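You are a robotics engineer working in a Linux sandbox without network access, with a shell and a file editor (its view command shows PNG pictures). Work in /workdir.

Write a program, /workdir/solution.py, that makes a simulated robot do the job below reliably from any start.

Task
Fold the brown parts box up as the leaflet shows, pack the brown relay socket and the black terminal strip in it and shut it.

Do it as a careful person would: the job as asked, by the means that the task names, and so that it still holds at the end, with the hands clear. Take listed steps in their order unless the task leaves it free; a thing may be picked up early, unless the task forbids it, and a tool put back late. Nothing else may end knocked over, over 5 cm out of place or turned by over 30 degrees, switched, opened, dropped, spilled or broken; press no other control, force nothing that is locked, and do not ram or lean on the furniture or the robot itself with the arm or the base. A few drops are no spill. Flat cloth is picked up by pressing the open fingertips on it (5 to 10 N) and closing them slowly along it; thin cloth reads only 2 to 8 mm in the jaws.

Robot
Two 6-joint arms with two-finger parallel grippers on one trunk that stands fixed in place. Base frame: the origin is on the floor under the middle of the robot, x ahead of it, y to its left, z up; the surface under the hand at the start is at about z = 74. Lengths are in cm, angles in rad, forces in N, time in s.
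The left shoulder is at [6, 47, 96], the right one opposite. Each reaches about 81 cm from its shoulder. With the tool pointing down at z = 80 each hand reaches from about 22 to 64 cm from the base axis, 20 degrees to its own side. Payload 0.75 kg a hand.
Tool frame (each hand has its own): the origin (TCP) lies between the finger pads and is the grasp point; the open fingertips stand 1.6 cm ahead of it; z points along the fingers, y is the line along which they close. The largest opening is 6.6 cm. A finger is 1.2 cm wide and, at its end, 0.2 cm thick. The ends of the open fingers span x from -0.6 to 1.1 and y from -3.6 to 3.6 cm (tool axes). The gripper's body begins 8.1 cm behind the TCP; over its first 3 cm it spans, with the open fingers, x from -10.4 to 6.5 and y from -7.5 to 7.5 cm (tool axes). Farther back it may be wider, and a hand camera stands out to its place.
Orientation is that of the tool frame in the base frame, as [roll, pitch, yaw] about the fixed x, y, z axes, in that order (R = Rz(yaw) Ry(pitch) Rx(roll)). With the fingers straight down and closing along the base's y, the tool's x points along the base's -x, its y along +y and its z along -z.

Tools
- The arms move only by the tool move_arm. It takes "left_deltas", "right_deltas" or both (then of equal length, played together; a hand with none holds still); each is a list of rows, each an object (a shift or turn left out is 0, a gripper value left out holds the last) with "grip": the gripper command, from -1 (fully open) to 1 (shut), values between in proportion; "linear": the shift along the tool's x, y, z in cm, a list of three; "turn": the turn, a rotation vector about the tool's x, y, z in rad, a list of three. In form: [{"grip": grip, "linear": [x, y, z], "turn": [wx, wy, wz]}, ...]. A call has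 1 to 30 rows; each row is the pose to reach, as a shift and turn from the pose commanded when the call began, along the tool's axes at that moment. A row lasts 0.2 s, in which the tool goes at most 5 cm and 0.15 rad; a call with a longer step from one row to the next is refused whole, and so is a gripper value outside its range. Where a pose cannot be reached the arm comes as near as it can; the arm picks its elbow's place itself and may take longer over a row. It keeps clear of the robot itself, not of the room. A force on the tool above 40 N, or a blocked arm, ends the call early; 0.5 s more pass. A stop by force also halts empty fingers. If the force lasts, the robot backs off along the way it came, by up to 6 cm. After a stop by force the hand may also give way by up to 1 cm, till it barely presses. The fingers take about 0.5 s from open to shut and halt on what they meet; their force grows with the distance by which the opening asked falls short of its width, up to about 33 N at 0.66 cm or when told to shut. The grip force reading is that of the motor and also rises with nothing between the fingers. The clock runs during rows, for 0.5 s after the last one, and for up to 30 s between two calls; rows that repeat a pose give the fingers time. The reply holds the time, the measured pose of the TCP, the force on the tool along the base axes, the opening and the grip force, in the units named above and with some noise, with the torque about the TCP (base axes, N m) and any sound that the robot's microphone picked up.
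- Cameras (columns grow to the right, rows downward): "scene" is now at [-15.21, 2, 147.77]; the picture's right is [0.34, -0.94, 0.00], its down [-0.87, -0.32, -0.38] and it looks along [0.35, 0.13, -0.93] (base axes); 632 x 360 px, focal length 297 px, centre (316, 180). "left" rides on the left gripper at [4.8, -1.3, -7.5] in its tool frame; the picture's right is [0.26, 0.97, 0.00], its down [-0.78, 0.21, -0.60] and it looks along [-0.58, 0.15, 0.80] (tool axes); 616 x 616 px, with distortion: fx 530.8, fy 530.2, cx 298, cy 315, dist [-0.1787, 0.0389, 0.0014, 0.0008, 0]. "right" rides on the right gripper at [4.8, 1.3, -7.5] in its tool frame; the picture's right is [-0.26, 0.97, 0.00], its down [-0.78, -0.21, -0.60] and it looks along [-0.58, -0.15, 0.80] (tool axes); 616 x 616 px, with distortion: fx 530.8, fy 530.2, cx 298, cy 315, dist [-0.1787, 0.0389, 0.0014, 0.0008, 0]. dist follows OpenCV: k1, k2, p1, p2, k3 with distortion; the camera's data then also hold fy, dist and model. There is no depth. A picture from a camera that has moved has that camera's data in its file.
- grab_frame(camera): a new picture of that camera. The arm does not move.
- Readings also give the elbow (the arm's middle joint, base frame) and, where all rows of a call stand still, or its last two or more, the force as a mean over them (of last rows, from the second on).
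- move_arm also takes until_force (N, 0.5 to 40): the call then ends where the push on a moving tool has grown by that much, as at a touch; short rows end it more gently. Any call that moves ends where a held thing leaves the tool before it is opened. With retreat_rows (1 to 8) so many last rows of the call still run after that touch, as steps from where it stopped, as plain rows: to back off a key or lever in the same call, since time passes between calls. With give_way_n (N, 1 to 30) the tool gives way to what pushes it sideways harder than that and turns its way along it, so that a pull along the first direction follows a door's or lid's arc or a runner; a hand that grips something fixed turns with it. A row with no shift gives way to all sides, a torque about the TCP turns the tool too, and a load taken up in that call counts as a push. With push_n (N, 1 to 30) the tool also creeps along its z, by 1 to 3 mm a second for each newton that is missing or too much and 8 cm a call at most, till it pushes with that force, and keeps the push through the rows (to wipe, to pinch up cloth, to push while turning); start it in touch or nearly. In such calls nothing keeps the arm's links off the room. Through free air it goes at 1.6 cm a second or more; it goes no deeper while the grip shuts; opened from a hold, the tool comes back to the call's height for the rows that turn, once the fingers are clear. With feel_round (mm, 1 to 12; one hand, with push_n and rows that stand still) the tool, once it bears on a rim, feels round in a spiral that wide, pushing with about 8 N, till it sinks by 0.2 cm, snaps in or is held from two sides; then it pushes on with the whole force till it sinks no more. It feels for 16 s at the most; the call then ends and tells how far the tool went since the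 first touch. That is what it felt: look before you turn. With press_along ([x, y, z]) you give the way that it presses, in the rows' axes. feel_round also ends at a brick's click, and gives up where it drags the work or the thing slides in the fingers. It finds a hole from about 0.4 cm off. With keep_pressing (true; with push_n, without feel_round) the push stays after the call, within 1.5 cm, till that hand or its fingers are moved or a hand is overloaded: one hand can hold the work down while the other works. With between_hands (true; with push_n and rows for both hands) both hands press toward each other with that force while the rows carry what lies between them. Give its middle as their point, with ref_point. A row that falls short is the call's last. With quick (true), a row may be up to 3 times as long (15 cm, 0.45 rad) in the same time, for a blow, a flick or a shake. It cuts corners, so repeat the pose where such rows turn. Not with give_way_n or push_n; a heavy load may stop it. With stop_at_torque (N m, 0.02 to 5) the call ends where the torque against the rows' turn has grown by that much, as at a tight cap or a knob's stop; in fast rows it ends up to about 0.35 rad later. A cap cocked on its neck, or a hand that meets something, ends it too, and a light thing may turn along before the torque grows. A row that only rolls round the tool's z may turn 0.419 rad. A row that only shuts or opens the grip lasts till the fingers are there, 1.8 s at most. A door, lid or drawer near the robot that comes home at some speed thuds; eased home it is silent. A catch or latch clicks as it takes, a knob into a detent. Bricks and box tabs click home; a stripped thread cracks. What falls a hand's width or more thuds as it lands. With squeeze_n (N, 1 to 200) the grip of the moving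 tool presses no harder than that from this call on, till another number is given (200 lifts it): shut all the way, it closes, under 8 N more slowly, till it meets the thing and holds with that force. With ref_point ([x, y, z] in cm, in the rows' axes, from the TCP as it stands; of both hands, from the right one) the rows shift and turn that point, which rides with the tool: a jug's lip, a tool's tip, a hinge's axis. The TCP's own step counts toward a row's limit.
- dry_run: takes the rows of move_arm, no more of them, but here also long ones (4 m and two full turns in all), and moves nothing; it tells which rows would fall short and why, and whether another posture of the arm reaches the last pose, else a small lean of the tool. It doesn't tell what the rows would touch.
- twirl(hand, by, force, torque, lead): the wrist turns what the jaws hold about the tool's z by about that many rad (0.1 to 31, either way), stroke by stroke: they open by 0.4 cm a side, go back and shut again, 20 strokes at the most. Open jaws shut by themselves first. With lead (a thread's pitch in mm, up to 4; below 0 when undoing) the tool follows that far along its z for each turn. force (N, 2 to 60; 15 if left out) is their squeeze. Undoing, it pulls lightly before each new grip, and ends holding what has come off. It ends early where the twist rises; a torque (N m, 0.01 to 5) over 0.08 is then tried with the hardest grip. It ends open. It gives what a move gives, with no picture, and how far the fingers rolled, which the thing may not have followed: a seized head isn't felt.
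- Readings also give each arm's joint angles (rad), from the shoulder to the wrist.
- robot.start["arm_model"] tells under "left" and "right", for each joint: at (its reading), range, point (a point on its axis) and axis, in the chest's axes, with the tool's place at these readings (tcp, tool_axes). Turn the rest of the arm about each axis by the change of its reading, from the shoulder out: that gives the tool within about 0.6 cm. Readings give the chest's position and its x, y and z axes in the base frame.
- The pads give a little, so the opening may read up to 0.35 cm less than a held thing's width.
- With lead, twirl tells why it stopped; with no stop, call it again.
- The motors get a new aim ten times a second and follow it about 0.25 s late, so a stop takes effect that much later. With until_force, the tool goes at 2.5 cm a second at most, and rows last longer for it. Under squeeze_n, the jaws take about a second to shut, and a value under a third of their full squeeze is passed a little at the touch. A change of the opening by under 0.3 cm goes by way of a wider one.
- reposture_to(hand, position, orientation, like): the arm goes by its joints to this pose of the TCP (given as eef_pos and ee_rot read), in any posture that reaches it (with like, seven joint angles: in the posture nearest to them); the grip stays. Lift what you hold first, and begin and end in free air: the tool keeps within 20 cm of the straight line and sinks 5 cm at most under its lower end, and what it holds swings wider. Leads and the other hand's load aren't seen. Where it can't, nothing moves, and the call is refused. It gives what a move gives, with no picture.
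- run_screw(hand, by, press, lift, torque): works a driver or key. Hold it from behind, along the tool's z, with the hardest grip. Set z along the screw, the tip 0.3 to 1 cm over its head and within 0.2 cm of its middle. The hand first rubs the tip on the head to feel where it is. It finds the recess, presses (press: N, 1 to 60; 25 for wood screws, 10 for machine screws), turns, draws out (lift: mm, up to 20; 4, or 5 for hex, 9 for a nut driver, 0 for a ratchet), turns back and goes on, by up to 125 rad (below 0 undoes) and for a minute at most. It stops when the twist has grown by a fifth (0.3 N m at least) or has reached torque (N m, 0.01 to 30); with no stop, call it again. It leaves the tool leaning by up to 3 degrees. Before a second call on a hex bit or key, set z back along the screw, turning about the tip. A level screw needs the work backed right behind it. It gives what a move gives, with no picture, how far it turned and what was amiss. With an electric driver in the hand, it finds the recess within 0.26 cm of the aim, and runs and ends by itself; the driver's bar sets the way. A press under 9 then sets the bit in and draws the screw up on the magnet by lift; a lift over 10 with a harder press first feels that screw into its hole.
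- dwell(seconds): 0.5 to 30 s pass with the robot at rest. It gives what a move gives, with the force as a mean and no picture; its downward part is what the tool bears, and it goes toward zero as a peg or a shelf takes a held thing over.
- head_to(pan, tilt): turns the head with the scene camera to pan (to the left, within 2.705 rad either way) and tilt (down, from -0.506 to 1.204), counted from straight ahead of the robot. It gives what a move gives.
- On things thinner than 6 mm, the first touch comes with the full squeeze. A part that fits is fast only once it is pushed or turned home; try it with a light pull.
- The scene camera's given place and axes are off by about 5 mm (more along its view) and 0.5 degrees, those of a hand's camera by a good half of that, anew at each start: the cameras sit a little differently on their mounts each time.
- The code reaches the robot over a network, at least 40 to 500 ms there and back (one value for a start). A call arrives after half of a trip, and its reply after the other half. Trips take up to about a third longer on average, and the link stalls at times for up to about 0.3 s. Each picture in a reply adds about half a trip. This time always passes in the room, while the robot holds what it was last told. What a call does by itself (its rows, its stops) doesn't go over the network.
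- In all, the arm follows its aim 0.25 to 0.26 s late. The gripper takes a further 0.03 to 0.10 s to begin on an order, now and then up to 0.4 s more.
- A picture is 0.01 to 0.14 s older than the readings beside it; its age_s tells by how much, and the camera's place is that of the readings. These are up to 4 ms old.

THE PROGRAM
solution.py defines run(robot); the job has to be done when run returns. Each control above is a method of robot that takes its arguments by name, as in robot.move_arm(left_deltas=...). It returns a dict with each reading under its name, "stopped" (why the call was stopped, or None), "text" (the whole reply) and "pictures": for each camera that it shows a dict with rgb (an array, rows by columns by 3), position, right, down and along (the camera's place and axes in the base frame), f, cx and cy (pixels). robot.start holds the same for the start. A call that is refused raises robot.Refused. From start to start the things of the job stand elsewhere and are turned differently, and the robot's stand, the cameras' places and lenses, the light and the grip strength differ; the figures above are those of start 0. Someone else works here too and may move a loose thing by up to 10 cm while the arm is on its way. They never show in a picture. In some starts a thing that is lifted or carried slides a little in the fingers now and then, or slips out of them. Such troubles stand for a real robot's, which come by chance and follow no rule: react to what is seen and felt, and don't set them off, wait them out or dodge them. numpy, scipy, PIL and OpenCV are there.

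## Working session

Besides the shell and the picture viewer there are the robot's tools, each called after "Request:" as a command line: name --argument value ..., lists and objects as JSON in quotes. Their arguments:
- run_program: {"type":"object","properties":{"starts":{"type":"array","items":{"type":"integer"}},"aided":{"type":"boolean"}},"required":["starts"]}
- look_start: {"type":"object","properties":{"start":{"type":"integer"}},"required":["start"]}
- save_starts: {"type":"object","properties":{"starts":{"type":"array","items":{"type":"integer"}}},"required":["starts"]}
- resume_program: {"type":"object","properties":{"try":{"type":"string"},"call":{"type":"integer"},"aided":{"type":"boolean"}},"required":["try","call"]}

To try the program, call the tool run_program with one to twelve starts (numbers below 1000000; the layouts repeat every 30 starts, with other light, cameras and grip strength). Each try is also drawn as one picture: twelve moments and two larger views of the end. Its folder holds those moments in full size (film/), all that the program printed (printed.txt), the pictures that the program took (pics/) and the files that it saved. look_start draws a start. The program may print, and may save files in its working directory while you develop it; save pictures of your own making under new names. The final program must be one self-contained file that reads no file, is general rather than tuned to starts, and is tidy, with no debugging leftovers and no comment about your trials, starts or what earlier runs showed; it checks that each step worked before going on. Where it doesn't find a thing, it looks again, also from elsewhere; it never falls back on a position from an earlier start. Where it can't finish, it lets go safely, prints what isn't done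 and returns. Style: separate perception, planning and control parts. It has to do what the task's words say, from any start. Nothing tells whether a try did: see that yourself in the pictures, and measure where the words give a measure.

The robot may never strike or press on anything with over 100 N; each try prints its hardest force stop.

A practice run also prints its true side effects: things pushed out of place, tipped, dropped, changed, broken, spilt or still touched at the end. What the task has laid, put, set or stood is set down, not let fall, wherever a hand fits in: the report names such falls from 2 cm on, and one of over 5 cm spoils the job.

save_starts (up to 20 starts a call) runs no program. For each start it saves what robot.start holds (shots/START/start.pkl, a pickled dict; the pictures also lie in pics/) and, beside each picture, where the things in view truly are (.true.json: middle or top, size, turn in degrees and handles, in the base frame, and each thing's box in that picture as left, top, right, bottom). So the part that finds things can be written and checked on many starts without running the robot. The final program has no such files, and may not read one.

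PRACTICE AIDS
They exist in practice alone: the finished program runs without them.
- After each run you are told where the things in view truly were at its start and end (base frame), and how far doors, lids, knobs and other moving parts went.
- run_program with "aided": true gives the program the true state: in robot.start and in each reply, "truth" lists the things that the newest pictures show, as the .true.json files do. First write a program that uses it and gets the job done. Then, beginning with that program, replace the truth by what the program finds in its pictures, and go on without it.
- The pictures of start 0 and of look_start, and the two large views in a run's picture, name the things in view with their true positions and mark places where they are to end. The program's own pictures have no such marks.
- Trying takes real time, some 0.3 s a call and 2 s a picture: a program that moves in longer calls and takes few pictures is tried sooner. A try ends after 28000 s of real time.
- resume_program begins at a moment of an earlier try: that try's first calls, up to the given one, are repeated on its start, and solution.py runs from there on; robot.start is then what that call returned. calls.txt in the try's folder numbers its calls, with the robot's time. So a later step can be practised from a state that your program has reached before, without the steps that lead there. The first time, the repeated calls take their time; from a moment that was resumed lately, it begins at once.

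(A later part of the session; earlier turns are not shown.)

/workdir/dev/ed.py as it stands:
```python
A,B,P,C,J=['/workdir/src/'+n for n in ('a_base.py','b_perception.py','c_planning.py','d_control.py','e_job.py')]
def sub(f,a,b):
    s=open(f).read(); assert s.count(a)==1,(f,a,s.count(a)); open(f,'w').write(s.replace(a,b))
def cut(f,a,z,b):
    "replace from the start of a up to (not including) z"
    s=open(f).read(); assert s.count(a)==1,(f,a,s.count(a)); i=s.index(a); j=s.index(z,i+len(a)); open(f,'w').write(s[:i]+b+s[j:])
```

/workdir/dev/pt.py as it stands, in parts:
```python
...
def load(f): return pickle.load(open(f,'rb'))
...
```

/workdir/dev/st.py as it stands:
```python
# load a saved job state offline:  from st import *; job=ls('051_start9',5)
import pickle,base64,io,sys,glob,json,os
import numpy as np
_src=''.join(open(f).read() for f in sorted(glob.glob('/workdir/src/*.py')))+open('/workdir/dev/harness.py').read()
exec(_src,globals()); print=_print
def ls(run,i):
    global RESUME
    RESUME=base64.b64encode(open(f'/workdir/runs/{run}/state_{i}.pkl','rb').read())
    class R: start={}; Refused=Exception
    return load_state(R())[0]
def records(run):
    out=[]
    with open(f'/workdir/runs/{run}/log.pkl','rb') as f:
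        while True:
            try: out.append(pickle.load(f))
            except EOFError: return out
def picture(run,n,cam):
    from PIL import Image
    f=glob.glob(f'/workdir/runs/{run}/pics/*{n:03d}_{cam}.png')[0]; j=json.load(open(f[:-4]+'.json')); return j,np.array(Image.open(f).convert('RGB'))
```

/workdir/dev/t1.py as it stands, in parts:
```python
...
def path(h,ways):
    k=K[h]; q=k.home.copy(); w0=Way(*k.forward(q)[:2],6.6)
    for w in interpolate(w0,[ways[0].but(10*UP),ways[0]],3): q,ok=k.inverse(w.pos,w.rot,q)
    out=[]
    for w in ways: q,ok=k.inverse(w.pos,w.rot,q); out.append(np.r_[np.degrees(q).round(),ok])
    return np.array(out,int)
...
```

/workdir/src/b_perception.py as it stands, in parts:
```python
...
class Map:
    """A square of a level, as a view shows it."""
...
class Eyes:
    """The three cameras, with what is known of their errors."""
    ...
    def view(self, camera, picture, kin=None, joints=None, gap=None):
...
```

Request:
run_program --starts '[9,6,4,29,21,8]' --aided true

```text
start 9: the program ran to its end; ended at 894 s after 409 calls; force stops 0; side effects: none; picture: runs/054_start9/film.png
truly, at the start (base frame, cm): brown parts box middle [39.1, -10.1, 74.1], turned -178.0 degrees; brown relay socket middle [35.8, 28.0, 75.9], turned 42.0 degrees; brown parts box inside top [39.2, -10.2, 74.3], turned -178.0 degrees; black terminal strip middle [41.9, 19.5, 75.9], turned 117.0 degrees; brown parts box right side middle [27.2, -10.5, 74.1], turned to -0.0 degrees (shut 90.0, open 0.0); order board middle [39.2, 23.6, 74.5], turned 37.0 degrees; brown parts box inner wall middle [38.5, 6.5, 74.1], turned to -0.0 degrees (shut 90.0, open 0.0); brown parts box right front ear middle [26.9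, -0.3, 74.1], turned to -0.0 degrees (shut 90.0, open 0.0); brown parts box wall top middle [38.6, 3.4, 74.1], turned to -0.0 degrees (shut 90.0, open 0.0); brown parts box right back ear middle [27.6, -20.8, 74.1], turned to 0.0 degrees (shut 90.0, open 0.0); brown parts box front wall middle [38.7, 0.4, 74.1], turned to -0.0 degrees (shut 90.0, open 0.0); brown parts box back wall middle [39.5, -20.5, 74.1], turned to -0.0 degrees (shut 90.0, open 0.0); brown parts box left front ear middle [50.6, 0.6, 74.1], turned to -0.0 degrees (shut 90.0, open 0.0); brown parts box left side middle [51.1, -9.6, 74.1], turned to -0.0 degrees (shut 90.0, open 0.0); brown parts box right lid wing middle [29.1, -31.1, 74.1], turned to 0.0 degrees (shut 90.0, open 0.0); brown parts box lid middle [39.9, -30.4, 74.1], turned to 0.0 degrees (shut 90.0, open 0.0)
truly, at the end (base frame, cm): brown relay socket middle [38.6, -9.8, 75.2], turned -3.0 degrees; order board middle [39.2, 23.6, 74.5], turned 37.0 degrees; brown parts box lid middle [35.3, -10.5, 79.3], turned to 94.8 degrees (shut 90.0, open 0.0); folded blue t-shirt middle [40.1, 79.9, 76.9], turned -179.0 degrees; brown parts box right side middle [26.2, -9.2, 76.9], turned to 90.1 degrees (shut 90.0, open 0.0)
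truly, parts that move: brown parts box right side turns from 90 (shut) to 0 (open) degrees: -0 at the start, -0 to 157.5 on the way, 90.1 at the end; brown parts box inner wall turns from 90 (shut) to 0 (open) degrees: -0 at the start, -0 to 109.6 on the way, 85.2 at the end; brown parts box right front ear turns from 90 (shut) to 0 (open) degrees: -0 at the start, -67.3 to 148.4 on the way, 89.6 at the end; brown parts box wall top turns from 90 (shut) to 0 (open) degrees: -0 at the start, -0.2 to 97.5 on the way, 94.1 at the end; brown parts box right back ear turns from 90 (shut) to 0 (open) degrees: 0 at the start, -62.2 to 152.4 on the way, 89.5 at the end; brown parts box front wall turns from 90 (shut) to 0 (open) degrees: -0 at the start, -1.5 to 90.7 on the way, 89.5 at the end; brown parts box back wall turns from 90 (shut) to 0 (open) degrees: -0 at the start, -1.2 to 90.5 on the way, 87.8 at the end; brown parts box left front ear turns from 90 (shut) to 0 (open) degrees: -0 at the start, -71.8 to 153 on the way, 89.6 at the end
raising a side: it has sprung flat again
DONE

start 6: the program ran to its end; ended at 716 s after 349 calls; force stops 0; side effects: none; picture: runs/054_start6/film.png
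truly, at the start (base frame, cm): brown parts box middle [43.2, -24.5, 74.1], turned -165.0 degrees; brown relay socket middle [39.6, 6.3, 75.9], turned 136.0 degrees; brown parts box inside top [43.3, -24.6, 74.3], turned -165.0 degrees; black terminal strip middle [47.7, 12.9, 75.9], turned -149.0 degrees; order board middle [43.8, 9.9, 74.5], turned 131.0 degrees; brown parts box right side middle [31.7, -27.6, 74.1], turned to -0.0 degrees (shut 90.0, open 0.0); brown parts box right front ear middle [29.1, -17.7, 74.1], turned to -0.0 degrees (shut 90.0, open 0.0); brown parts box right back ear middle [34.4, -37.5, 74.1], turned to 0.0 degrees (shut 90.0, open 0.0); brown parts box front wall middle [40.5, -14.4, 74.1], turned to -0.0 degrees (shut 90.0, open 0.0); brown parts box back wall middle [46.0, -34.5, 74.1], turned to -0.0 degrees (shut 90.0, open 0.0); brown parts box wall top middle [39.7, -11.4, 74.1], turned to -0.0 degrees (shut 90.0, open 0.0); brown parts box inner wall middle [38.9, -8.5, 74.1], turned to -0.0 degrees (shut 90.0, open 0.0); brown parts box right lid wing middle [38.2, -47.2, 74.1], turned to 0.0 degrees (shut 90.0, open 0.0); brown parts box left side middle [54.7, -21.3, 74.1], turned to -0.0 degrees (shut 90.0, open 0.0); brown parts box left front ear middle [52.0, -11.4, 74.1], turned to -0.0 degrees (shut 90.0, open 0.0); brown parts box lid middle [48.6, -44.1, 74.1], turned to 0.0 degrees (shut 90.0, open 0.0)
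truly, at the end (base frame, cm): black terminal strip middle [37.7, -11.2, 75.2], turned 92.0 degrees; folded blue t-shirt middle [45.1, 69.9, 76.9], turned -179.0 degrees; folded blue t-shirt middle [45.6, 69.3, 74.9], turned 179.0 degrees; brown parts box lid middle [34.5, -12.2, 79.3], turned to 94.8 degrees (shut 90.0, open 0.0); brown parts box right side middle [25.3, -11.7, 76.9], turned to 89.7 degrees (shut 90.0, open 0.0)
truly, parts that move: brown parts box right side turns from 90 (shut) to 0 (open) degrees: -0 at the start, -0 to 159 on the way, 89.7 at the end; brown parts box right front ear turns from 90 (shut) to 0 (open) degrees: -0 at the start, -67 to 147.7 on the way, 89.6 at the end; brown parts box right back ear turns from 90 (shut) to 0 (open) degrees: 0 at the start, -64 to 153 on the way, 89.5 at the end; brown parts box front wall turns from 90 (shut) to 0 (open) degrees: -0 at the start, -0 to 90.5 on the way, 89.5 at the end; brown parts box back wall turns from 90 (shut) to 0 (open) degrees: -0 at the start, -1.3 to 90.5 on the way, 87.8 at the end; brown parts box wall top turns from 90 (shut) to 0 (open) degrees: -0 at the start, -0.2 to 98.2 on the way, 93.6 at the end; brown parts box inner wall turns from 90 (shut) to 0 (open) degrees: -0 at the start, -0 to 109.6 on the way, 85.7 at the end; brown parts box right lid wing turns from 90 (shut) to 0 (open) degrees: 0 at the start, 0 to 147.5 on the way, 88.1 at the end
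DONE

start 4: the program ran to its end; ended at 758 s after 373 calls; force stops 0; side effects: none; picture: runs/054_start4/film.png
truly, at the start (base frame, cm): brown parts box middle [31.4, -14.9, 74.1], turned 161.0 degrees; brown relay socket middle [31.9, 19.6, 75.9], turned 52.0 degrees; brown parts box inside top [31.3, -15.1, 74.3], turned 161.0 degrees; black terminal strip middle [39.4, 12.2, 75.9], turned 127.0 degrees; brown parts box left side middle [42.7, -18.8, 74.1], turned to -0.0 degrees (shut 90.0, open 0.0); brown parts box left back ear middle [39.3, -28.5, 74.1], turned to 0.0 degrees (shut 90.0, open 0.0); brown parts box back wall middle [28.0, -24.8, 74.1], turned to -0.0 degrees (shut 90.0, open 0.0); box leaflet middle [61.9, -18.3, 87.3], turned -91.0 degrees; brown parts box left front ear middle [46.0, -9.2, 74.1], turned to -0.0 degrees (shut 90.0, open 0.0); brown parts box left lid wing middle [34.8, -38.0, 74.1], turned to 0.0 degrees (shut 90.0, open 0.0); brown parts box lid middle [24.7, -34.1, 74.1], turned to -0.0 degrees (shut 90.0, open 0.0); brown parts box front wall middle [34.8, -5.1, 74.1], turned to -0.0 degrees (shut 90.0, open 0.0); order board middle [35.9, 15.8, 74.5], turned 47.0 degrees; brown parts box right side middle [20.2, -11.0, 74.1], turned to -0.0 degrees (shut 90.0, open 0.0); brown parts box right front ear middle [23.5, -1.3, 74.1], turned to -0.0 degrees (shut 90.0, open 0.0); brown parts box wall top middle [35.9, -2.1, 74.1], turned to -0.0 degrees (shut 90.0, open 0.0)
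truly, at the end (base frame, cm): brown relay socket middle [39.2, -8.8, 75.2], turned 1.0 degrees; order board middle [36.1, 15.8, 74.5], turned 46.0 degrees; folded blue t-shirt middle [40.2, 74.9, 76.9], turned -179.0 degrees; folded blue t-shirt middle [40.6, 74.3, 74.9], turned 179.0 degrees; brown parts box lid middle [35.9, -9.7, 79.4], turned to 94.5 degrees (shut 90.0, open 0.0); brown parts box right side middle [26.8, -8.9, 76.9], turned to 90.2 degrees (shut 90.0, open 0.0)
truly, parts that move: brown parts box left side turns from 90 (shut) to 0 (open) degrees: -0 at the start, -0 to 159.2 on the way, 90.8 at the end; brown parts box left back ear turns from 90 (shut) to 0 (open) degrees: 0 at the start, -66.7 to 154.9 on the way, 89.5 at the end; brown parts box back wall turns from 90 (shut) to 0 (open) degrees: -0 at the start, -0.6 to 90.5 on the way, 87.8 at the end; brown parts box left front ear turns from 90 (shut) to 0 (open) degrees: -0 at the start, -72.5 to 151.2 on the way, 89.6 at the end; brown parts box left lid wing turns from 90 (shut) to 0 (open) degrees: 0 at the start, -0.3 to 149.1 on the way, 88.5 at the end; brown parts box lid turns from 90 (shut) to 0 (open) degrees: -0 at the start, -0.5 to 94.5 on the way, 94.5 at the end; brown parts box front wall turns from 90 (shut) to 0 (open) degrees: -0 at the start, -1 to 90.7 on the way, 89.5 at the end; brown parts box right side turns from 90 (shut) to 0 (open) degrees: -0 at the start, -0 to 158.7 on the way, 90.2 at the end
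DONE

start 29: the program ran to its end; ended at 742 s after 386 calls; force stops 0; side effects: none; picture: runs/054_start29/film.png
truly, at the start (base frame, cm): brown parts box middle [34.0, -24.5, 74.1], turned -172.0 degrees; brown relay socket middle [32.4, 18.5, 75.9], turned 37.0 degrees; brown parts box inside top [34.0, -24.7, 74.3], turned -172.0 degrees; black terminal strip middle [37.7, 9.5, 75.9], turned 112.0 degrees; order board middle [35.3, 13.8, 74.5], turned 32.0 degrees; brown parts box inner wall middle [31.7, -8.1, 74.1], turned to -0.0 degrees (shut 90.0, open 0.0); brown parts box wall top middle [32.1, -11.1, 74.1], turned to -0.0 degrees (shut 90.0, open 0.0); brown parts box front wall middle [32.5, -14.2, 74.1], turned to -0.0 degrees (shut 90.0, open 0.0); brown parts box left front ear middle [44.3, -12.7, 74.1], turned to -0.0 degrees (shut 90.0, open 0.0); brown parts box back wall middle [35.4, -34.8, 74.1], turned to -0.0 degrees (shut 90.0, open 0.0); brown parts box right side middle [22.2, -26.1, 74.1], turned to -0.0 degrees (shut 90.0, open 0.0); brown parts box right back ear middle [23.6, -36.3, 74.1], turned to 0.0 degrees (shut 90.0, open 0.0); brown parts box left side middle [45.8, -22.8, 74.1], turned to -0.0 degrees (shut 90.0, open 0.0); brown parts box right front ear middle [20.8, -16.0, 74.1], turned to -0.0 degrees (shut 90.0, open 0.0); brown parts box left back ear middle [47.2, -33.0, 74.1], turned to 0.0 degrees (shut 90.0, open 0.0); brown parts box lid middle [36.8, -44.6, 74.1], turned to 0.0 degrees (shut 90.0, open 0.0)
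truly, at the end (base frame, cm): brown parts box middle [35.4, -9.4, 74.1], turned 179.0 degrees; brown relay socket middle [38.8, -8.8, 75.2], turned 0.0 degrees; folded blue t-shirt middle [40.2, 69.9, 76.9], turned -179.0 degrees; folded blue t-shirt middle [40.6, 69.3, 74.9], turned 179.0 degrees; brown parts box left back ear middle [41.5, -16.8, 76.9], turned to 89.5 degrees (shut 90.0, open 0.0); order board middle [35.3, 13.8, 74.5], turned 32.0 degrees; brown parts box lid middle [35.4, -10.1, 79.3], turned to 94.8 degrees (shut 90.0, open 0.0); brown parts box right side middle [26.2, -9.3, 76.9], turned to 89.8 degrees (shut 90.0, open 0.0)
truly, parts that move: brown parts box inner wall turns from 90 (shut) to 0 (open) degrees: -0 at the start, -0 to 109.5 on the way, 84.6 at the end; brown parts box wall top turns from 90 (shut) to 0 (open) degrees: -0 at the start, -0.2 to 97.6 on the way, 94.6 at the end; brown parts box front wall turns from 90 (shut) to 0 (open) degrees: -0 at the start, -0.2 to 90.5 on the way, 89.5 at the end; brown parts box left front ear turns from 90 (shut) to 0 (open) degrees: -0 at the start, -70.6 to 152.4 on the way, 89.6 at the end; brown parts box back wall turns from 90 (shut) to 0 (open) degrees: -0 at the start, -0.9 to 90.5 on the way, 87.8 at the end; brown parts box right side turns from 90 (shut) to 0 (open) degrees: -0 at the start, -0 to 159.2 on the way, 89.8 at the end; brown parts box right back ear turns from 90 (shut) to 0 (open) degrees: 0 at the start, -63.9 to 149.9 on the way, 89.5 at the end; brown parts box left side turns from 90 (shut) to 0 (open) degrees: -0 at the start, -0 to 158.6 on the way, 90.1 at the end
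DONE

start 21: the program ran to its end; ended at 758 s after 363 calls; force stops 0; side effects: none; picture: runs/054_start21/film.png
truly, at the start (base frame, cm): brown parts box middle [39.1, -23.4, 74.1], turned -165.0 degrees; brown relay socket middle [45.0, 10.8, 75.9], turned 158.0 degrees; brown parts box inside top [39.2, -23.6, 74.3], turned -165.0 degrees; black terminal strip middle [50.0, 20.0, 75.9], turned -127.0 degrees; brown parts box front wall middle [36.4, -13.4, 74.1], turned to -0.0 degrees (shut 90.0, open 0.0); brown parts box wall top middle [35.6, -10.4, 74.1], turned to -0.0 degrees (shut 90.0, open 0.0); brown parts box right side middle [27.6, -26.6, 74.1], turned to -0.0 degrees (shut 90.0, open 0.0); brown parts box right front ear middle [25.0, -16.7, 74.1], turned to -0.0 degrees (shut 90.0, open 0.0); brown parts box inner wall middle [34.8, -7.5, 74.1], turned to -0.0 degrees (shut 90.0, open 0.0); brown parts box back wall middle [41.9, -33.5, 74.1], turned to -0.0 degrees (shut 90.0, open 0.0); brown parts box left side middle [50.6, -20.3, 74.1], turned to -0.0 degrees (shut 90.0, open 0.0); brown parts box left front ear middle [47.9, -10.4, 74.1], turned to -0.0 degrees (shut 90.0, open 0.0); brown parts box right back ear middle [30.3, -36.5, 74.1], turned to 0.0 degrees (shut 90.0, open 0.0); order board middle [47.5, 15.7, 74.5], turned 153.0 degrees; brown parts box left back ear middle [53.3, -30.2, 74.1], turned to 0.0 degrees (shut 90.0, open 0.0); brown parts box lid middle [44.4, -43.1, 74.1], turned to 0.0 degrees (shut 90.0, open 0.0)
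truly, at the end (base frame, cm): brown parts box middle [35.2, -9.9, 74.1], turned 179.0 degrees; brown relay socket middle [47.1, 14.0, 75.9], turned 156.0 degrees; brown parts box inside top [35.2, -10.1, 74.3], turned 179.0 degrees; black terminal strip middle [50.0, 20.0, 75.9], turned -127.0 degrees; brown parts box lid flap middle [34.7, -29.3, 90.9], turned to 53.1 degrees (shut 90.0, open 0.0); brown parts box right lid wing middle [26.1, -24.5, 84.2], turned to 88.9 degrees (shut 90.0, open 0.0); brown parts box lid middle [34.8, -26.3, 82.8], turned to 29.5 degrees (shut 90.0, open 0.0); brown parts box left lid wing middle [43.5, -24.9, 84.2], turned to 88.6 degrees (shut 90.0, open 0.0); brown parts box back wall middle [34.9, -20.0, 75.4], turned to 27.9 degrees (shut 90.0, open 0.0); brown parts box right back ear middle [28.7, -17.4, 76.9], turned to 84.4 degrees (shut 90.0, open 0.0); brown parts box left back ear middle [41.2, -17.7, 76.9], turned to 84.4 degrees (shut 90.0, open 0.0); folded blue t-shirt middle [50.2, 69.9, 76.9], turned -179.0 degrees; folded blue t-shirt middle [50.6, 69.3, 74.9], turned 179.0 degrees; brown parts box right side middle [26.0, -9.7, 76.9], turned to 89.8 degrees (shut 90.0, open 0.0); order board middle [47.5, 15.7, 74.5], turned 153.0 degrees
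truly, parts that move: brown parts box front wall turns from 90 (shut) to 0 (open) degrees: -0 at the start, -1.2 to 90.5 on the way, 89.5 at the end; brown parts box wall top turns from 90 (shut) to 0 (open) degrees: -0 at the start, -0.1 to 97.1 on the way, 94.7 at the end; brown parts box right side turns from 90 (shut) to 0 (open) degrees: -0 at the start, -0 to 158.2 on the way, 89.8 at the end; brown parts box right front ear turns from 90 (shut) to 0 (open) degrees: -0 at the start, -69.7 to 150.4 on the way, 89.6 at the end; brown parts box inner wall turns from 90 (shut) to 0 (open) degrees: -0 at the start, -0 to 109.5 on the way, 84.6 at the end; brown parts box back wall turns from 90 (shut) to 0 (open) degrees: -0 at the start, -1.6 to 90.4 on the way, 27.9 at the end; brown parts box left side turns from 90 (shut) to 0 (open) degrees: -0 at the start, -0 to 158.6 on the way, 89.8 at the end; brown parts box left front ear turns from 90 (shut) to 0 (open) degrees: -0 at the start, -70.8 to 153.9 on the way, 89.6 at the end
packing a part: the part has been moved
packing a part: no part is in sight
packing a part: no part is in sight
packing a part: no part is in sight
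packing a part: no part is in sight
packing a part: no part is in sight
Not done from 12 packing a part

start 8: the program ran to its end; ended at 145 s after 87 calls; force stops 1, the hardest at 40 N; side effects: none; picture: runs/054_start8/film.png
truly, at the start (base frame, cm): brown parts box middle [28.9, -5.2, 74.1], turned 157.0 degrees; brown relay socket middle [42.3, 22.4, 75.9], turned -177.0 degrees; brown parts box inside top [28.8, -5.4, 74.3], turned 157.0 degrees; black terminal strip middle [42.9, 32.8, 75.9], turned -102.0 degrees; order board middle [42.5, 27.9, 74.5], turned 178.0 degrees; brown parts box left side middle [39.9, -9.9, 74.1], turned to -0.0 degrees (shut 90.0, open 0.0); brown parts box front wall middle [32.9, 4.4, 74.1], turned to -0.0 degrees (shut 90.0, open 0.0); brown parts box left front ear middle [43.8, -0.4, 74.1], turned to -0.0 degrees (shut 90.0, open 0.0); brown parts box inner wall middle [35.3, 10.0, 74.1], turned to -0.0 degrees (shut 90.0, open 0.0); brown parts box back wall middle [24.8, -14.8, 74.1], turned to -0.0 degrees (shut 90.0, open 0.0); brown parts box left back ear middle [35.8, -19.3, 74.1], turned to 0.0 degrees (shut 90.0, open 0.0); brown parts box wall top middle [34.1, 7.2, 74.1], turned to -0.0 degrees (shut 90.0, open 0.0); brown parts box right front ear middle [21.9, 8.8, 74.1], turned to -0.0 degrees (shut 90.0, open 0.0); brown parts box lid middle [21.0, -24.0, 74.1], turned to -0.0 degrees (shut 90.0, open 0.0); brown parts box left lid wing middle [30.8, -28.5, 74.1], turned to 0.0 degrees (shut 90.0, open 0.0); box leaflet middle [65.1, -4.2, 87.3], turned -89.0 degrees
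truly, at the end (base frame, cm): brown parts box middle [30.9, -17.6, 74.2], turned 161.0 degrees; brown relay socket middle [42.3, 22.4, 75.9], turned -177.0 degrees; brown parts box inside top [30.8, -17.7, 74.3], turned 161.0 degrees; black terminal strip middle [42.9, 32.8, 75.9], turned -102.0 degrees; brown parts box lid flap middle [21.4, -45.8, 74.2], turned to 0.7 degrees (shut 90.0, open 0.0); brown parts box lid middle [24.4, -36.8, 74.1], turned to 0.0 degrees (shut 90.0, open 0.0); brown parts box left lid wing middle [34.5, -40.6, 74.2], turned to 0.4 degrees (shut 90.0, open 0.0); brown parts box back wall middle [27.6, -27.4, 74.2], turned to 0.0 degrees (shut 90.0, open 0.0); brown parts box left back ear middle [38.9, -31.1, 74.2], turned to 0.0 degrees (shut 90.0, open 0.0); order board middle [42.5, 27.9, 74.5], turned 178.0 degrees; brown parts box left side middle [42.2, -21.4, 74.2], turned to 0.2 degrees (shut 90.0, open 0.0); brown parts box right side middle [19.6, -13.8, 74.2], turned to 0.0 degrees (shut 90.0, open 0.0)
truly, parts that move: brown parts box left side turns from 90 (shut) to 0 (open) degrees: -0 at the start, -0 to 0.2 on the way, 0.2 at the end; brown parts box front wall turns from 90 (shut) to 0 (open) degrees: -0 at the start, -0.1 to -0 on the way, -0 at the end; brown parts box left front ear turns from 90 (shut) to 0 (open) degrees: -0 at the start, -0 to -0 on the way, 0 at the end; brown parts box inner wall turns from 90 (shut) to 0 (open) degrees: -0 at the start, -0 to 0.4 on the way, 0.4 at the end; brown parts box back wall turns from 90 (shut) to 0 (open) degrees: -0 at the start, -0.1 to -0 on the way, 0 at the end; brown parts box left back ear turns from 90 (shut) to 0 (open) degrees: 0 at the start, 0 to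 0 on the way, 0 at the end; brown parts box wall top turns from 90 (shut) to 0 (open) degrees: -0 at the start, -0.3 to -0 on the way, -0.3 at the end; brown parts box right front ear turns from 90 (shut) to 0 (open) degrees: -0 at the start, -0 to -0 on the way, 0 at the end
lining the blank up: the right hand cannot reach
lining the blank up: the right hand cannot reach
lining the blank up: the right hand cannot reach
lining the blank up: a move ended early: stopped in row 3 (right hand): the force on the tool passed its limit at 40 N (the readings are from after the stop); the commanded pose is now the measured one
Not done from 1 lining the blank up
```

```bash
cd /workdir && cp -r src old/src8b; cat runs/054_start8/log.txt | cut -c1-150; cut -c1-120 runs/054_start8/moves.txt | sed -n '3,16p'; sed -n '/== 12/,$p' runs/054_start21/log.txt | grep -v loose_parts | cut -c1-130 | head -14; grep -h "there#" runs/054_*/log.txt | tr '\n' ' '
```

```text
== 0 finding the blank call 2 t2
== 1 lining the blank up call 5 t7
#7 t12 confirm<drag (28.9-0.70,-5.2-0.29,67-0.1) 
#15 t24 drag<bring (29.7-0.64,-17.9-0.10,68-0.2) 
#17 t28 drag<bring (27.9-0.58,-18.5-0.03,69-0.0) 
!! lining the blank up: the right hand cannot reach
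#24 t41 review (27.9-0.67,-18.7-0.03,69+0.1) 
#26 t46 confirm<drag (27.9-0.68,-18.7-0.08,69-0.0) 
#34 t57 drag<bring (30.3-0.69,-17.5-0.05,67+0.1) 
#36 t61 drag<bring (27.8-0.60,-19.3-0.01,70-0.3) 
!! lining the blank up: the right hand cannot reach
#43 t74 review (27.7-0.63,-19.4-0.07,70+0.0) 
#45 t80 confirm<drag (27.7-0.62,-19.4-0.08,70-0.1) 
#53 t91 drag<bring (30.5-0.61,-17.2-0.07,68+0.2) 
#55 t95 drag<bring (28.4-0.55,-19.4-0.07,71-0.3) 
#57 t99 drag<bring (30.7-0.67,-16.9-0.05,69+0.1) 
!! lining the blank up: the right hand cannot reach
#64 t112 review (30.3-0.64,-17.2-0.04,70-0.2) 
#66 t118 confirm<drag (30.3-0.65,-17.2-0.07,70-0.3) 
  >>[74] drag<bring stopped in row 3 (right hand): the force on the tool passed its limit at 40 N (the readings are from after the stop); the commande
!! lining the blank up: a move ended early: stopped in row 3 (right hand): the force on the tool passed its limit at 40 N (the readings are from after
#83 t141 review (30.9-0.68,-17.6-0.04,71+0.3) 
!! Not done from 1 lining the blank up
6 drag<bring l tip[34.2  9.8 81.2] e[-0.52  0.05 -0.14] r[-0.1  0.2 -0.4] F[-2.5, 2.7, 1.3] g1.01 f0.0
6 drag<bring r tip[ 26.6 -22.   81.3] e[ 0.09  0.13 -0.01] r[ 0.3 -0.3  0.5] F[-2.0, -2.8, 0.5] g1.02 f0.0
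8 drag<bring l tip[34.2  9.8 76. ] e[-0.5   0.04 -0.27] r[-0.1  0.2 -0.4] F[0.6, -1.0, 1.6] g1.01 f0.2
9 drag<bring l tip[34.  10.1 74.3] e[-0.65  0.35 -0.76] r[ 0.7  0.7 -0.4] F[0.8, -0.3, 5.1] g1.0 f0.0
10 drag<bring l tip[34.  10.1 74.3] e[-0.63  0.35 -0.03] r[ 0.9  0.6 -0.4] F[-5.9, 6.9, 23.1] g1.01 f0.2
11 drag<bring r tip[ 26.3 -22.2  76.4] e[-0.24 -0.04  0.07] r[-0.3 -0.1  0.5] F[0.9, 0.6, 1.1] g1.02 f0.0
12 drag<bring r tip[ 25.9 -22.6  74.9] e[-0.66 -0.45 -0.22] r[-0.8  0.7  1.1] F[0.2, -0.7, 2.0] g1.02 f0.1
13 drag<bring r tip[ 25.8 -22.7  74.2] e[-0.75 -0.57 -0.69] r[-1.2  1.   1. ] F[-0.4, -0.2, 1.4] g1.02 f0.0
14 drag<bring l tip[34.7 -2.6 74.3] e[ 0.17 -0.13 -0.03] r[-0.3 -0.1  0.4] F[1.0, 1.0, 14.5] g0.99 f0.1
14 drag<bring r tip[ 39.2 -35.6  74.3] e[-0.29 -0.68 -0.6 ] r[-0.4  1.2 -0.4] F[-3.0, -0.7, 1.9] g1.02 f0.1
16 drag<bring l tip[32.5 -3.1 74.3] e[-1.07 -0.53  0.  ] r[-0.2  0.6 -0.4] F[-0.4, -4.4, 8.3] g1.03 f1.4
16 drag<bring r tip[ 50.  -30.9  73.9] e[-0.56 -0.13 -0.96] r[-0.4  0.8 -0.2] F[-2.3, -0.9, 2.2] g1.06 f0.7
17 drag<bring l tip[32.5 -3.1 74.3] e[-1.07 -0.53  0.  ] r[-0.2  0.6 -0.4] F[-0.4, -4.4, 8.3] g1.03 f1.4
17 drag<bring r tip[ 50.  -30.9  73.9] e[-0.56 -0.13 -0.96] r[-0.4  0.8 -0.2] F[-2.3, -0.9, 2.2] g1.06 f0.7
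== 12 packing a part call 270 t632
  parts#274 scene rel[0.1 0. ]h3z75s[5.1 4.5] ter[-0.   0.1]h-1z75s[4.9 3.1]
  parts#276 left rel[0.5 0.1]h1z75s[5.2 4.3]
  there#278 49 0.04
!! packing a part: the part has been moved
#284 t656 review (35.2+0.37,-9.9+0.05,89-0.9) ba28+5 li30-8 fl53+22
  parts#287 scene ?[49. 17. 75.]
  parts#289 left ?[44.  9. 75.] rel[0.4 0.1]h1z75s[5.3 4.6]
  parts#291 left rel[0.3 0.1]h1z75s[5.2 4.8] ter[0.5 2.6]h-38z75s[7.8 7.5] ?[52.  9. 75.]
  parts#293 left ?[43.  9. 75.] rel[0.4 0.1]h-0z75s[5.2 4.4]
!! packing a part: no part is in sight
#299 t675 review (35.2+0.34,-9.9+0.06,89-0.9) ba28+6 li30-9 fl53+22
  parts#302 scene ?[49. 17. 75.]
  parts#304 left ?[44.  9. 75.] rel[0.4 0.1]h1z75s[5.2 4.6]
  there#278 49 0.04   there#305 49 1.0   there#326 49 0.8   there#292 49 0.98   there#315 49 0.96   there#277 49 0.92   there#296 49 1.0   there#335 49 1.0   there#354 49 0.9 
```

```bash
cd /workdir && sed -n '/== 14/,$p' runs/054_start9/log.txt | cut -c1-135 | head -24; for s in 6 4 29; do grep probe runs/054_start$s/log.txt | sed -n '3p' | cut -c1-135; done
```

```text
== 14 shutting the lid call 366 t820
#367 t820 shut (35.5-0.17,-9.8-0.02,87-0.5) ba28+2 li30-4 fl54+13
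#369 t825 confirm<hold_wall (35.5-0.17,-9.8-0.00,87-0.5) fl54+13
   probe#373 r e[-0.2  0.  -0.2] F[-3.7, 0.4, 1.0] (35.5,-9.8,87,t0) ba28 li30 fl54 wN89 wF89 sN90 sF91 eNb86 eFb88
   probe#375 r e[ 0.  -0.1 -0.3] F[-1.9, -4.9, 0.9] (35.5,-9.8,87,t0) ba85 li38 fl54 wN89 wF89 sN90 sF91 eNb89 eFb89
   probe#377 r e[-0.1 -0.2 -0.1] F[-1.0, -3.0, -1.2] (35.5,-9.8,87,t0) ba90 li59 fl53 wN89 wF90 sN90 sF91 eNb90 eFb90
   probe#379 r e[ 0. -0.  0.] F[0.1, -3.1, -0.1] (35.5,-9.8,87,t0) ba90 li59 fl53 wN89 wF90 sN90 sF91 eNb90 eFb90
#380 t841 shut (35.5-0.19,-9.8+0.04,87-0.1) ba90+0 li58-0 fl53-7
   probe#382 l e[-0.   0.1 -0.2] F[-2.9, 4.1, 0.2] (35.5,-9.6,87,t0) ba90 li57 fl53 wN89 wF90 sN90 sF91 eNb90 eFb90
   probe#384 r e[0.1 0.3 0.4] F[-3.6, -6.2, 6.9] (35.6,-9.2,87,t0) ba90 li53 fl97 wN89 wF90 sN90 sF91 eNb90 eFb90
   probe#386 r e[0.1 0.1 0.4] F[-3.4, -4.9, 8.2] (35.6,-9.2,87,t0) ba90 li71 fl97 wN89 wF89 sN90 sF91 eNb90 eFb90
   probe#388 r e[0.1 0.1 0. ] F[2.6, -0.6, 6.0] (35.6,-9.2,87,t0) ba87 li80 fl97 wN89 wF89 sN90 sF91 eNb89 eFb90
   probe#390 r e[-0.2 -0.1 -0.4] F[4.9, 0.7, 2.7] (35.3,-9.4,86,t0) ba87 li82 fl97 wN89 wF89 sN90 sF91 eNb89 eFb90
   probe#392 r e[-0.2 -0.1 -0.3] F[1.2, -0.5, 0.2] (35.3,-9.7,87,t0) ba87 li82 fl96 wN89 wF89 sN90 sF91 eNb89 eFb90
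   probe#394 r e[-0.1 -0.1 -0.2] F[0.3, -0.2, -0.5] (35.3,-9.8,87,t0) ba87 li82 fl93 wN89 wF89 sN90 sF91 eNb89 eFb90
   probe#396 r e[-0.2 -0.2 -0.4] F[-3.0, -1.6, 3.1] (35.3,-9.7,87,t0) ba88 li95 fl85 wN89 wF89 sN90 sF91 eNb90 eFb90
   probe#398 l e[-0.2 -0.1 -0.2] F[-3.1, 2.8, 2.8] (35.3,-9.7,87,t0) ba88 li95 fl85 wN89 wF89 sN90 sF91 eNb90 eFb90
   probe#400 l e[-0.2 -0.  -0.5] F[-1.6, 1.4, 9.8] (35.3,-9.7,87,t0) ba88 li95 fl85 wN89 wF89 sN90 sF91 eNb90 eFb90
   probe#402 l e[-0.2 -0.1 -0. ] F[-3.6, 7.2, 19.8] (35.3,-9.7,87,t0) ba88 li95 fl85 wN89 wF89 sN90 sF91 eNb90 eFb90
   probe#405 r e[-0.   0.1  0.1] F[3.6, 3.2, -0.7] (35.3,-9.8,87,t0) ba88 li95 fl85 wN89 wF89 sN90 sF91 eNb90 eFb90
#409 t893 shut (35.3-0.11,-9.8-0.23,87-0.5) ba88+3 li95-8 fl85-9
!! DONE
   probe#317 r e[-0.  -0.2 -0.1] F[-2.2, -1.9, -0.4] (34.8,-11.7,92,t0) ba90 li59 fl52 wN88 wF89 sN90 sF90 eNb90 eFb90
   probe#341 r e[ 0.  -0.2 -0.1] F[-0.8, -2.4, -0.8] (36.0,-9.7,89,t0) ba90 li61 fl52 wN89 wF89 sN90 sF91 eNb90 eFb90
   probe#352 r e[ 0.1 -0.1 -0.1] F[0.1, -1.9, -0.5] (35.5,-9.3,89,t0) ba90 li58 fl53 wN89 wF88 sN90 sF90 eNb90 eFb90
```

```bash
cd /workdir && cat >> dev/st.py <<'E'
def view_of(run,rec,job):
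    "rebuild the View of a 'look' record"
    from PIL import Image
    fs=sorted(glob.glob(f'/workdir/runs/{run}/pics/*_{rec["cam"]}.png')); f=[x for x in fs if int(os.path.basename(x).split('_')[0])==rec['n']][0]
    pic=json.load(open(f[:-4]+'.json')); pic['rgb']=np.array(Image.open(f).convert('RGB'))
    e=Eyes(); e.errors=rec['errors']; e.gains=rec['gains']
    if rec['cam']=='scene': return e.view('scene',pic)
    return e.view(rec['cam'],pic,getattr(job,rec['cam']).nominal,rec['joints'],rec['gap'])
def montage(ims,n=3,tags=None):
    ims=[np.ascontiguousarray(np.clip(i,0,255).astype(np.uint8)) for i in ims]
    for im,t in zip(ims,tags or []): cv2.putText(im,str(t),(4,16),0,0.5,(255,0,0),1)
    while len(ims)%n: ims.append(ims[0]*0)
    cv2.imwrite('/workdir/tmp/s.png',np.vstack([np.hstack(ims[i:i+n]) for i in range(0,len(ims),n)])[...,::-1])
E
cat > tmp/q4.py <<'E'
import sys; sys.path.insert(0,'/workdir/dev')
from st import *
run='054_start21'; job=ls(run,12); ims=[];tags=[]
for r in records(run):
    if r['kind']=='look' and r['n'] in (276,278,287,289,291,293):
        v=view_of(run,r,job); m=Map(v,(48,16),11,12,75.7); ims.append(m.rgb[::-1,::-1]); tags.append(r['n'])
montage(ims,3,tags)
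E
python3 tmp/q4.py; for s in 6 4 29; do grep probe runs/054_start$s/log.txt | sed -n '2p' | cut -c1-135; done
```

```text
   probe#315 r e[ 0.1 -0.1 -0. ] F[-1.3, -2.9, 3.6] (34.8,-11.7,92,t0) ba87 li33 fl52 wN88 wF89 sN90 sF90 eNb89 eFb90
   probe#339 r e[ 0.2 -0.2 -0.1] F[-1.7, -4.2, 3.7] (36.0,-9.7,89,t0) ba86 li36 fl53 wN89 wF88 sN90 sF91 eNb89 eFb89
   probe#350 r e[ 0.2 -0.   0.1] F[-2.3, -3.3, 3.8] (35.5,-9.3,89,t0) ba86 li33 fl53 wN89 wF88 sN90 sF90 eNb89 eFb89Traceback (most recent call last):
  File "/workdir/tmp/q4.py", line 6, in <module>
    v=view_of(run,r,job); m=Map(v,(48,16),11,12,75.7); ims.append(m.rgb[::-1,::-1]); tags.append(r['n'])
  File "/workdir/dev/st.py", line 23, in view_of
    fs=sorted(glob.glob(f'/workdir/runs/{run}/pics/*_{rec["cam"]}.png')); f=[x for x in fs if int(os.path.basename(x).split('_')[0])==rec['n']][0]
                                                                            ~~~~~~~~~~~~~~~~~~~~~~~~~~~~~~~~~~~~~~~~~~~~~~~~~~~~~~~~~~~~~~~~~~~^^^
IndexError: list index out of range
```

```bash
cd /workdir && ls && wc -l src/*.py
```

```text
dev
old
pics
runs
shots
solution.py
src
start0
tmp
  279 src/a_base.py
  400 src/b_perception.py
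  358 src/c_planning.py
  184 src/d_control.py
  540 src/e_job.py
 1761 total
```

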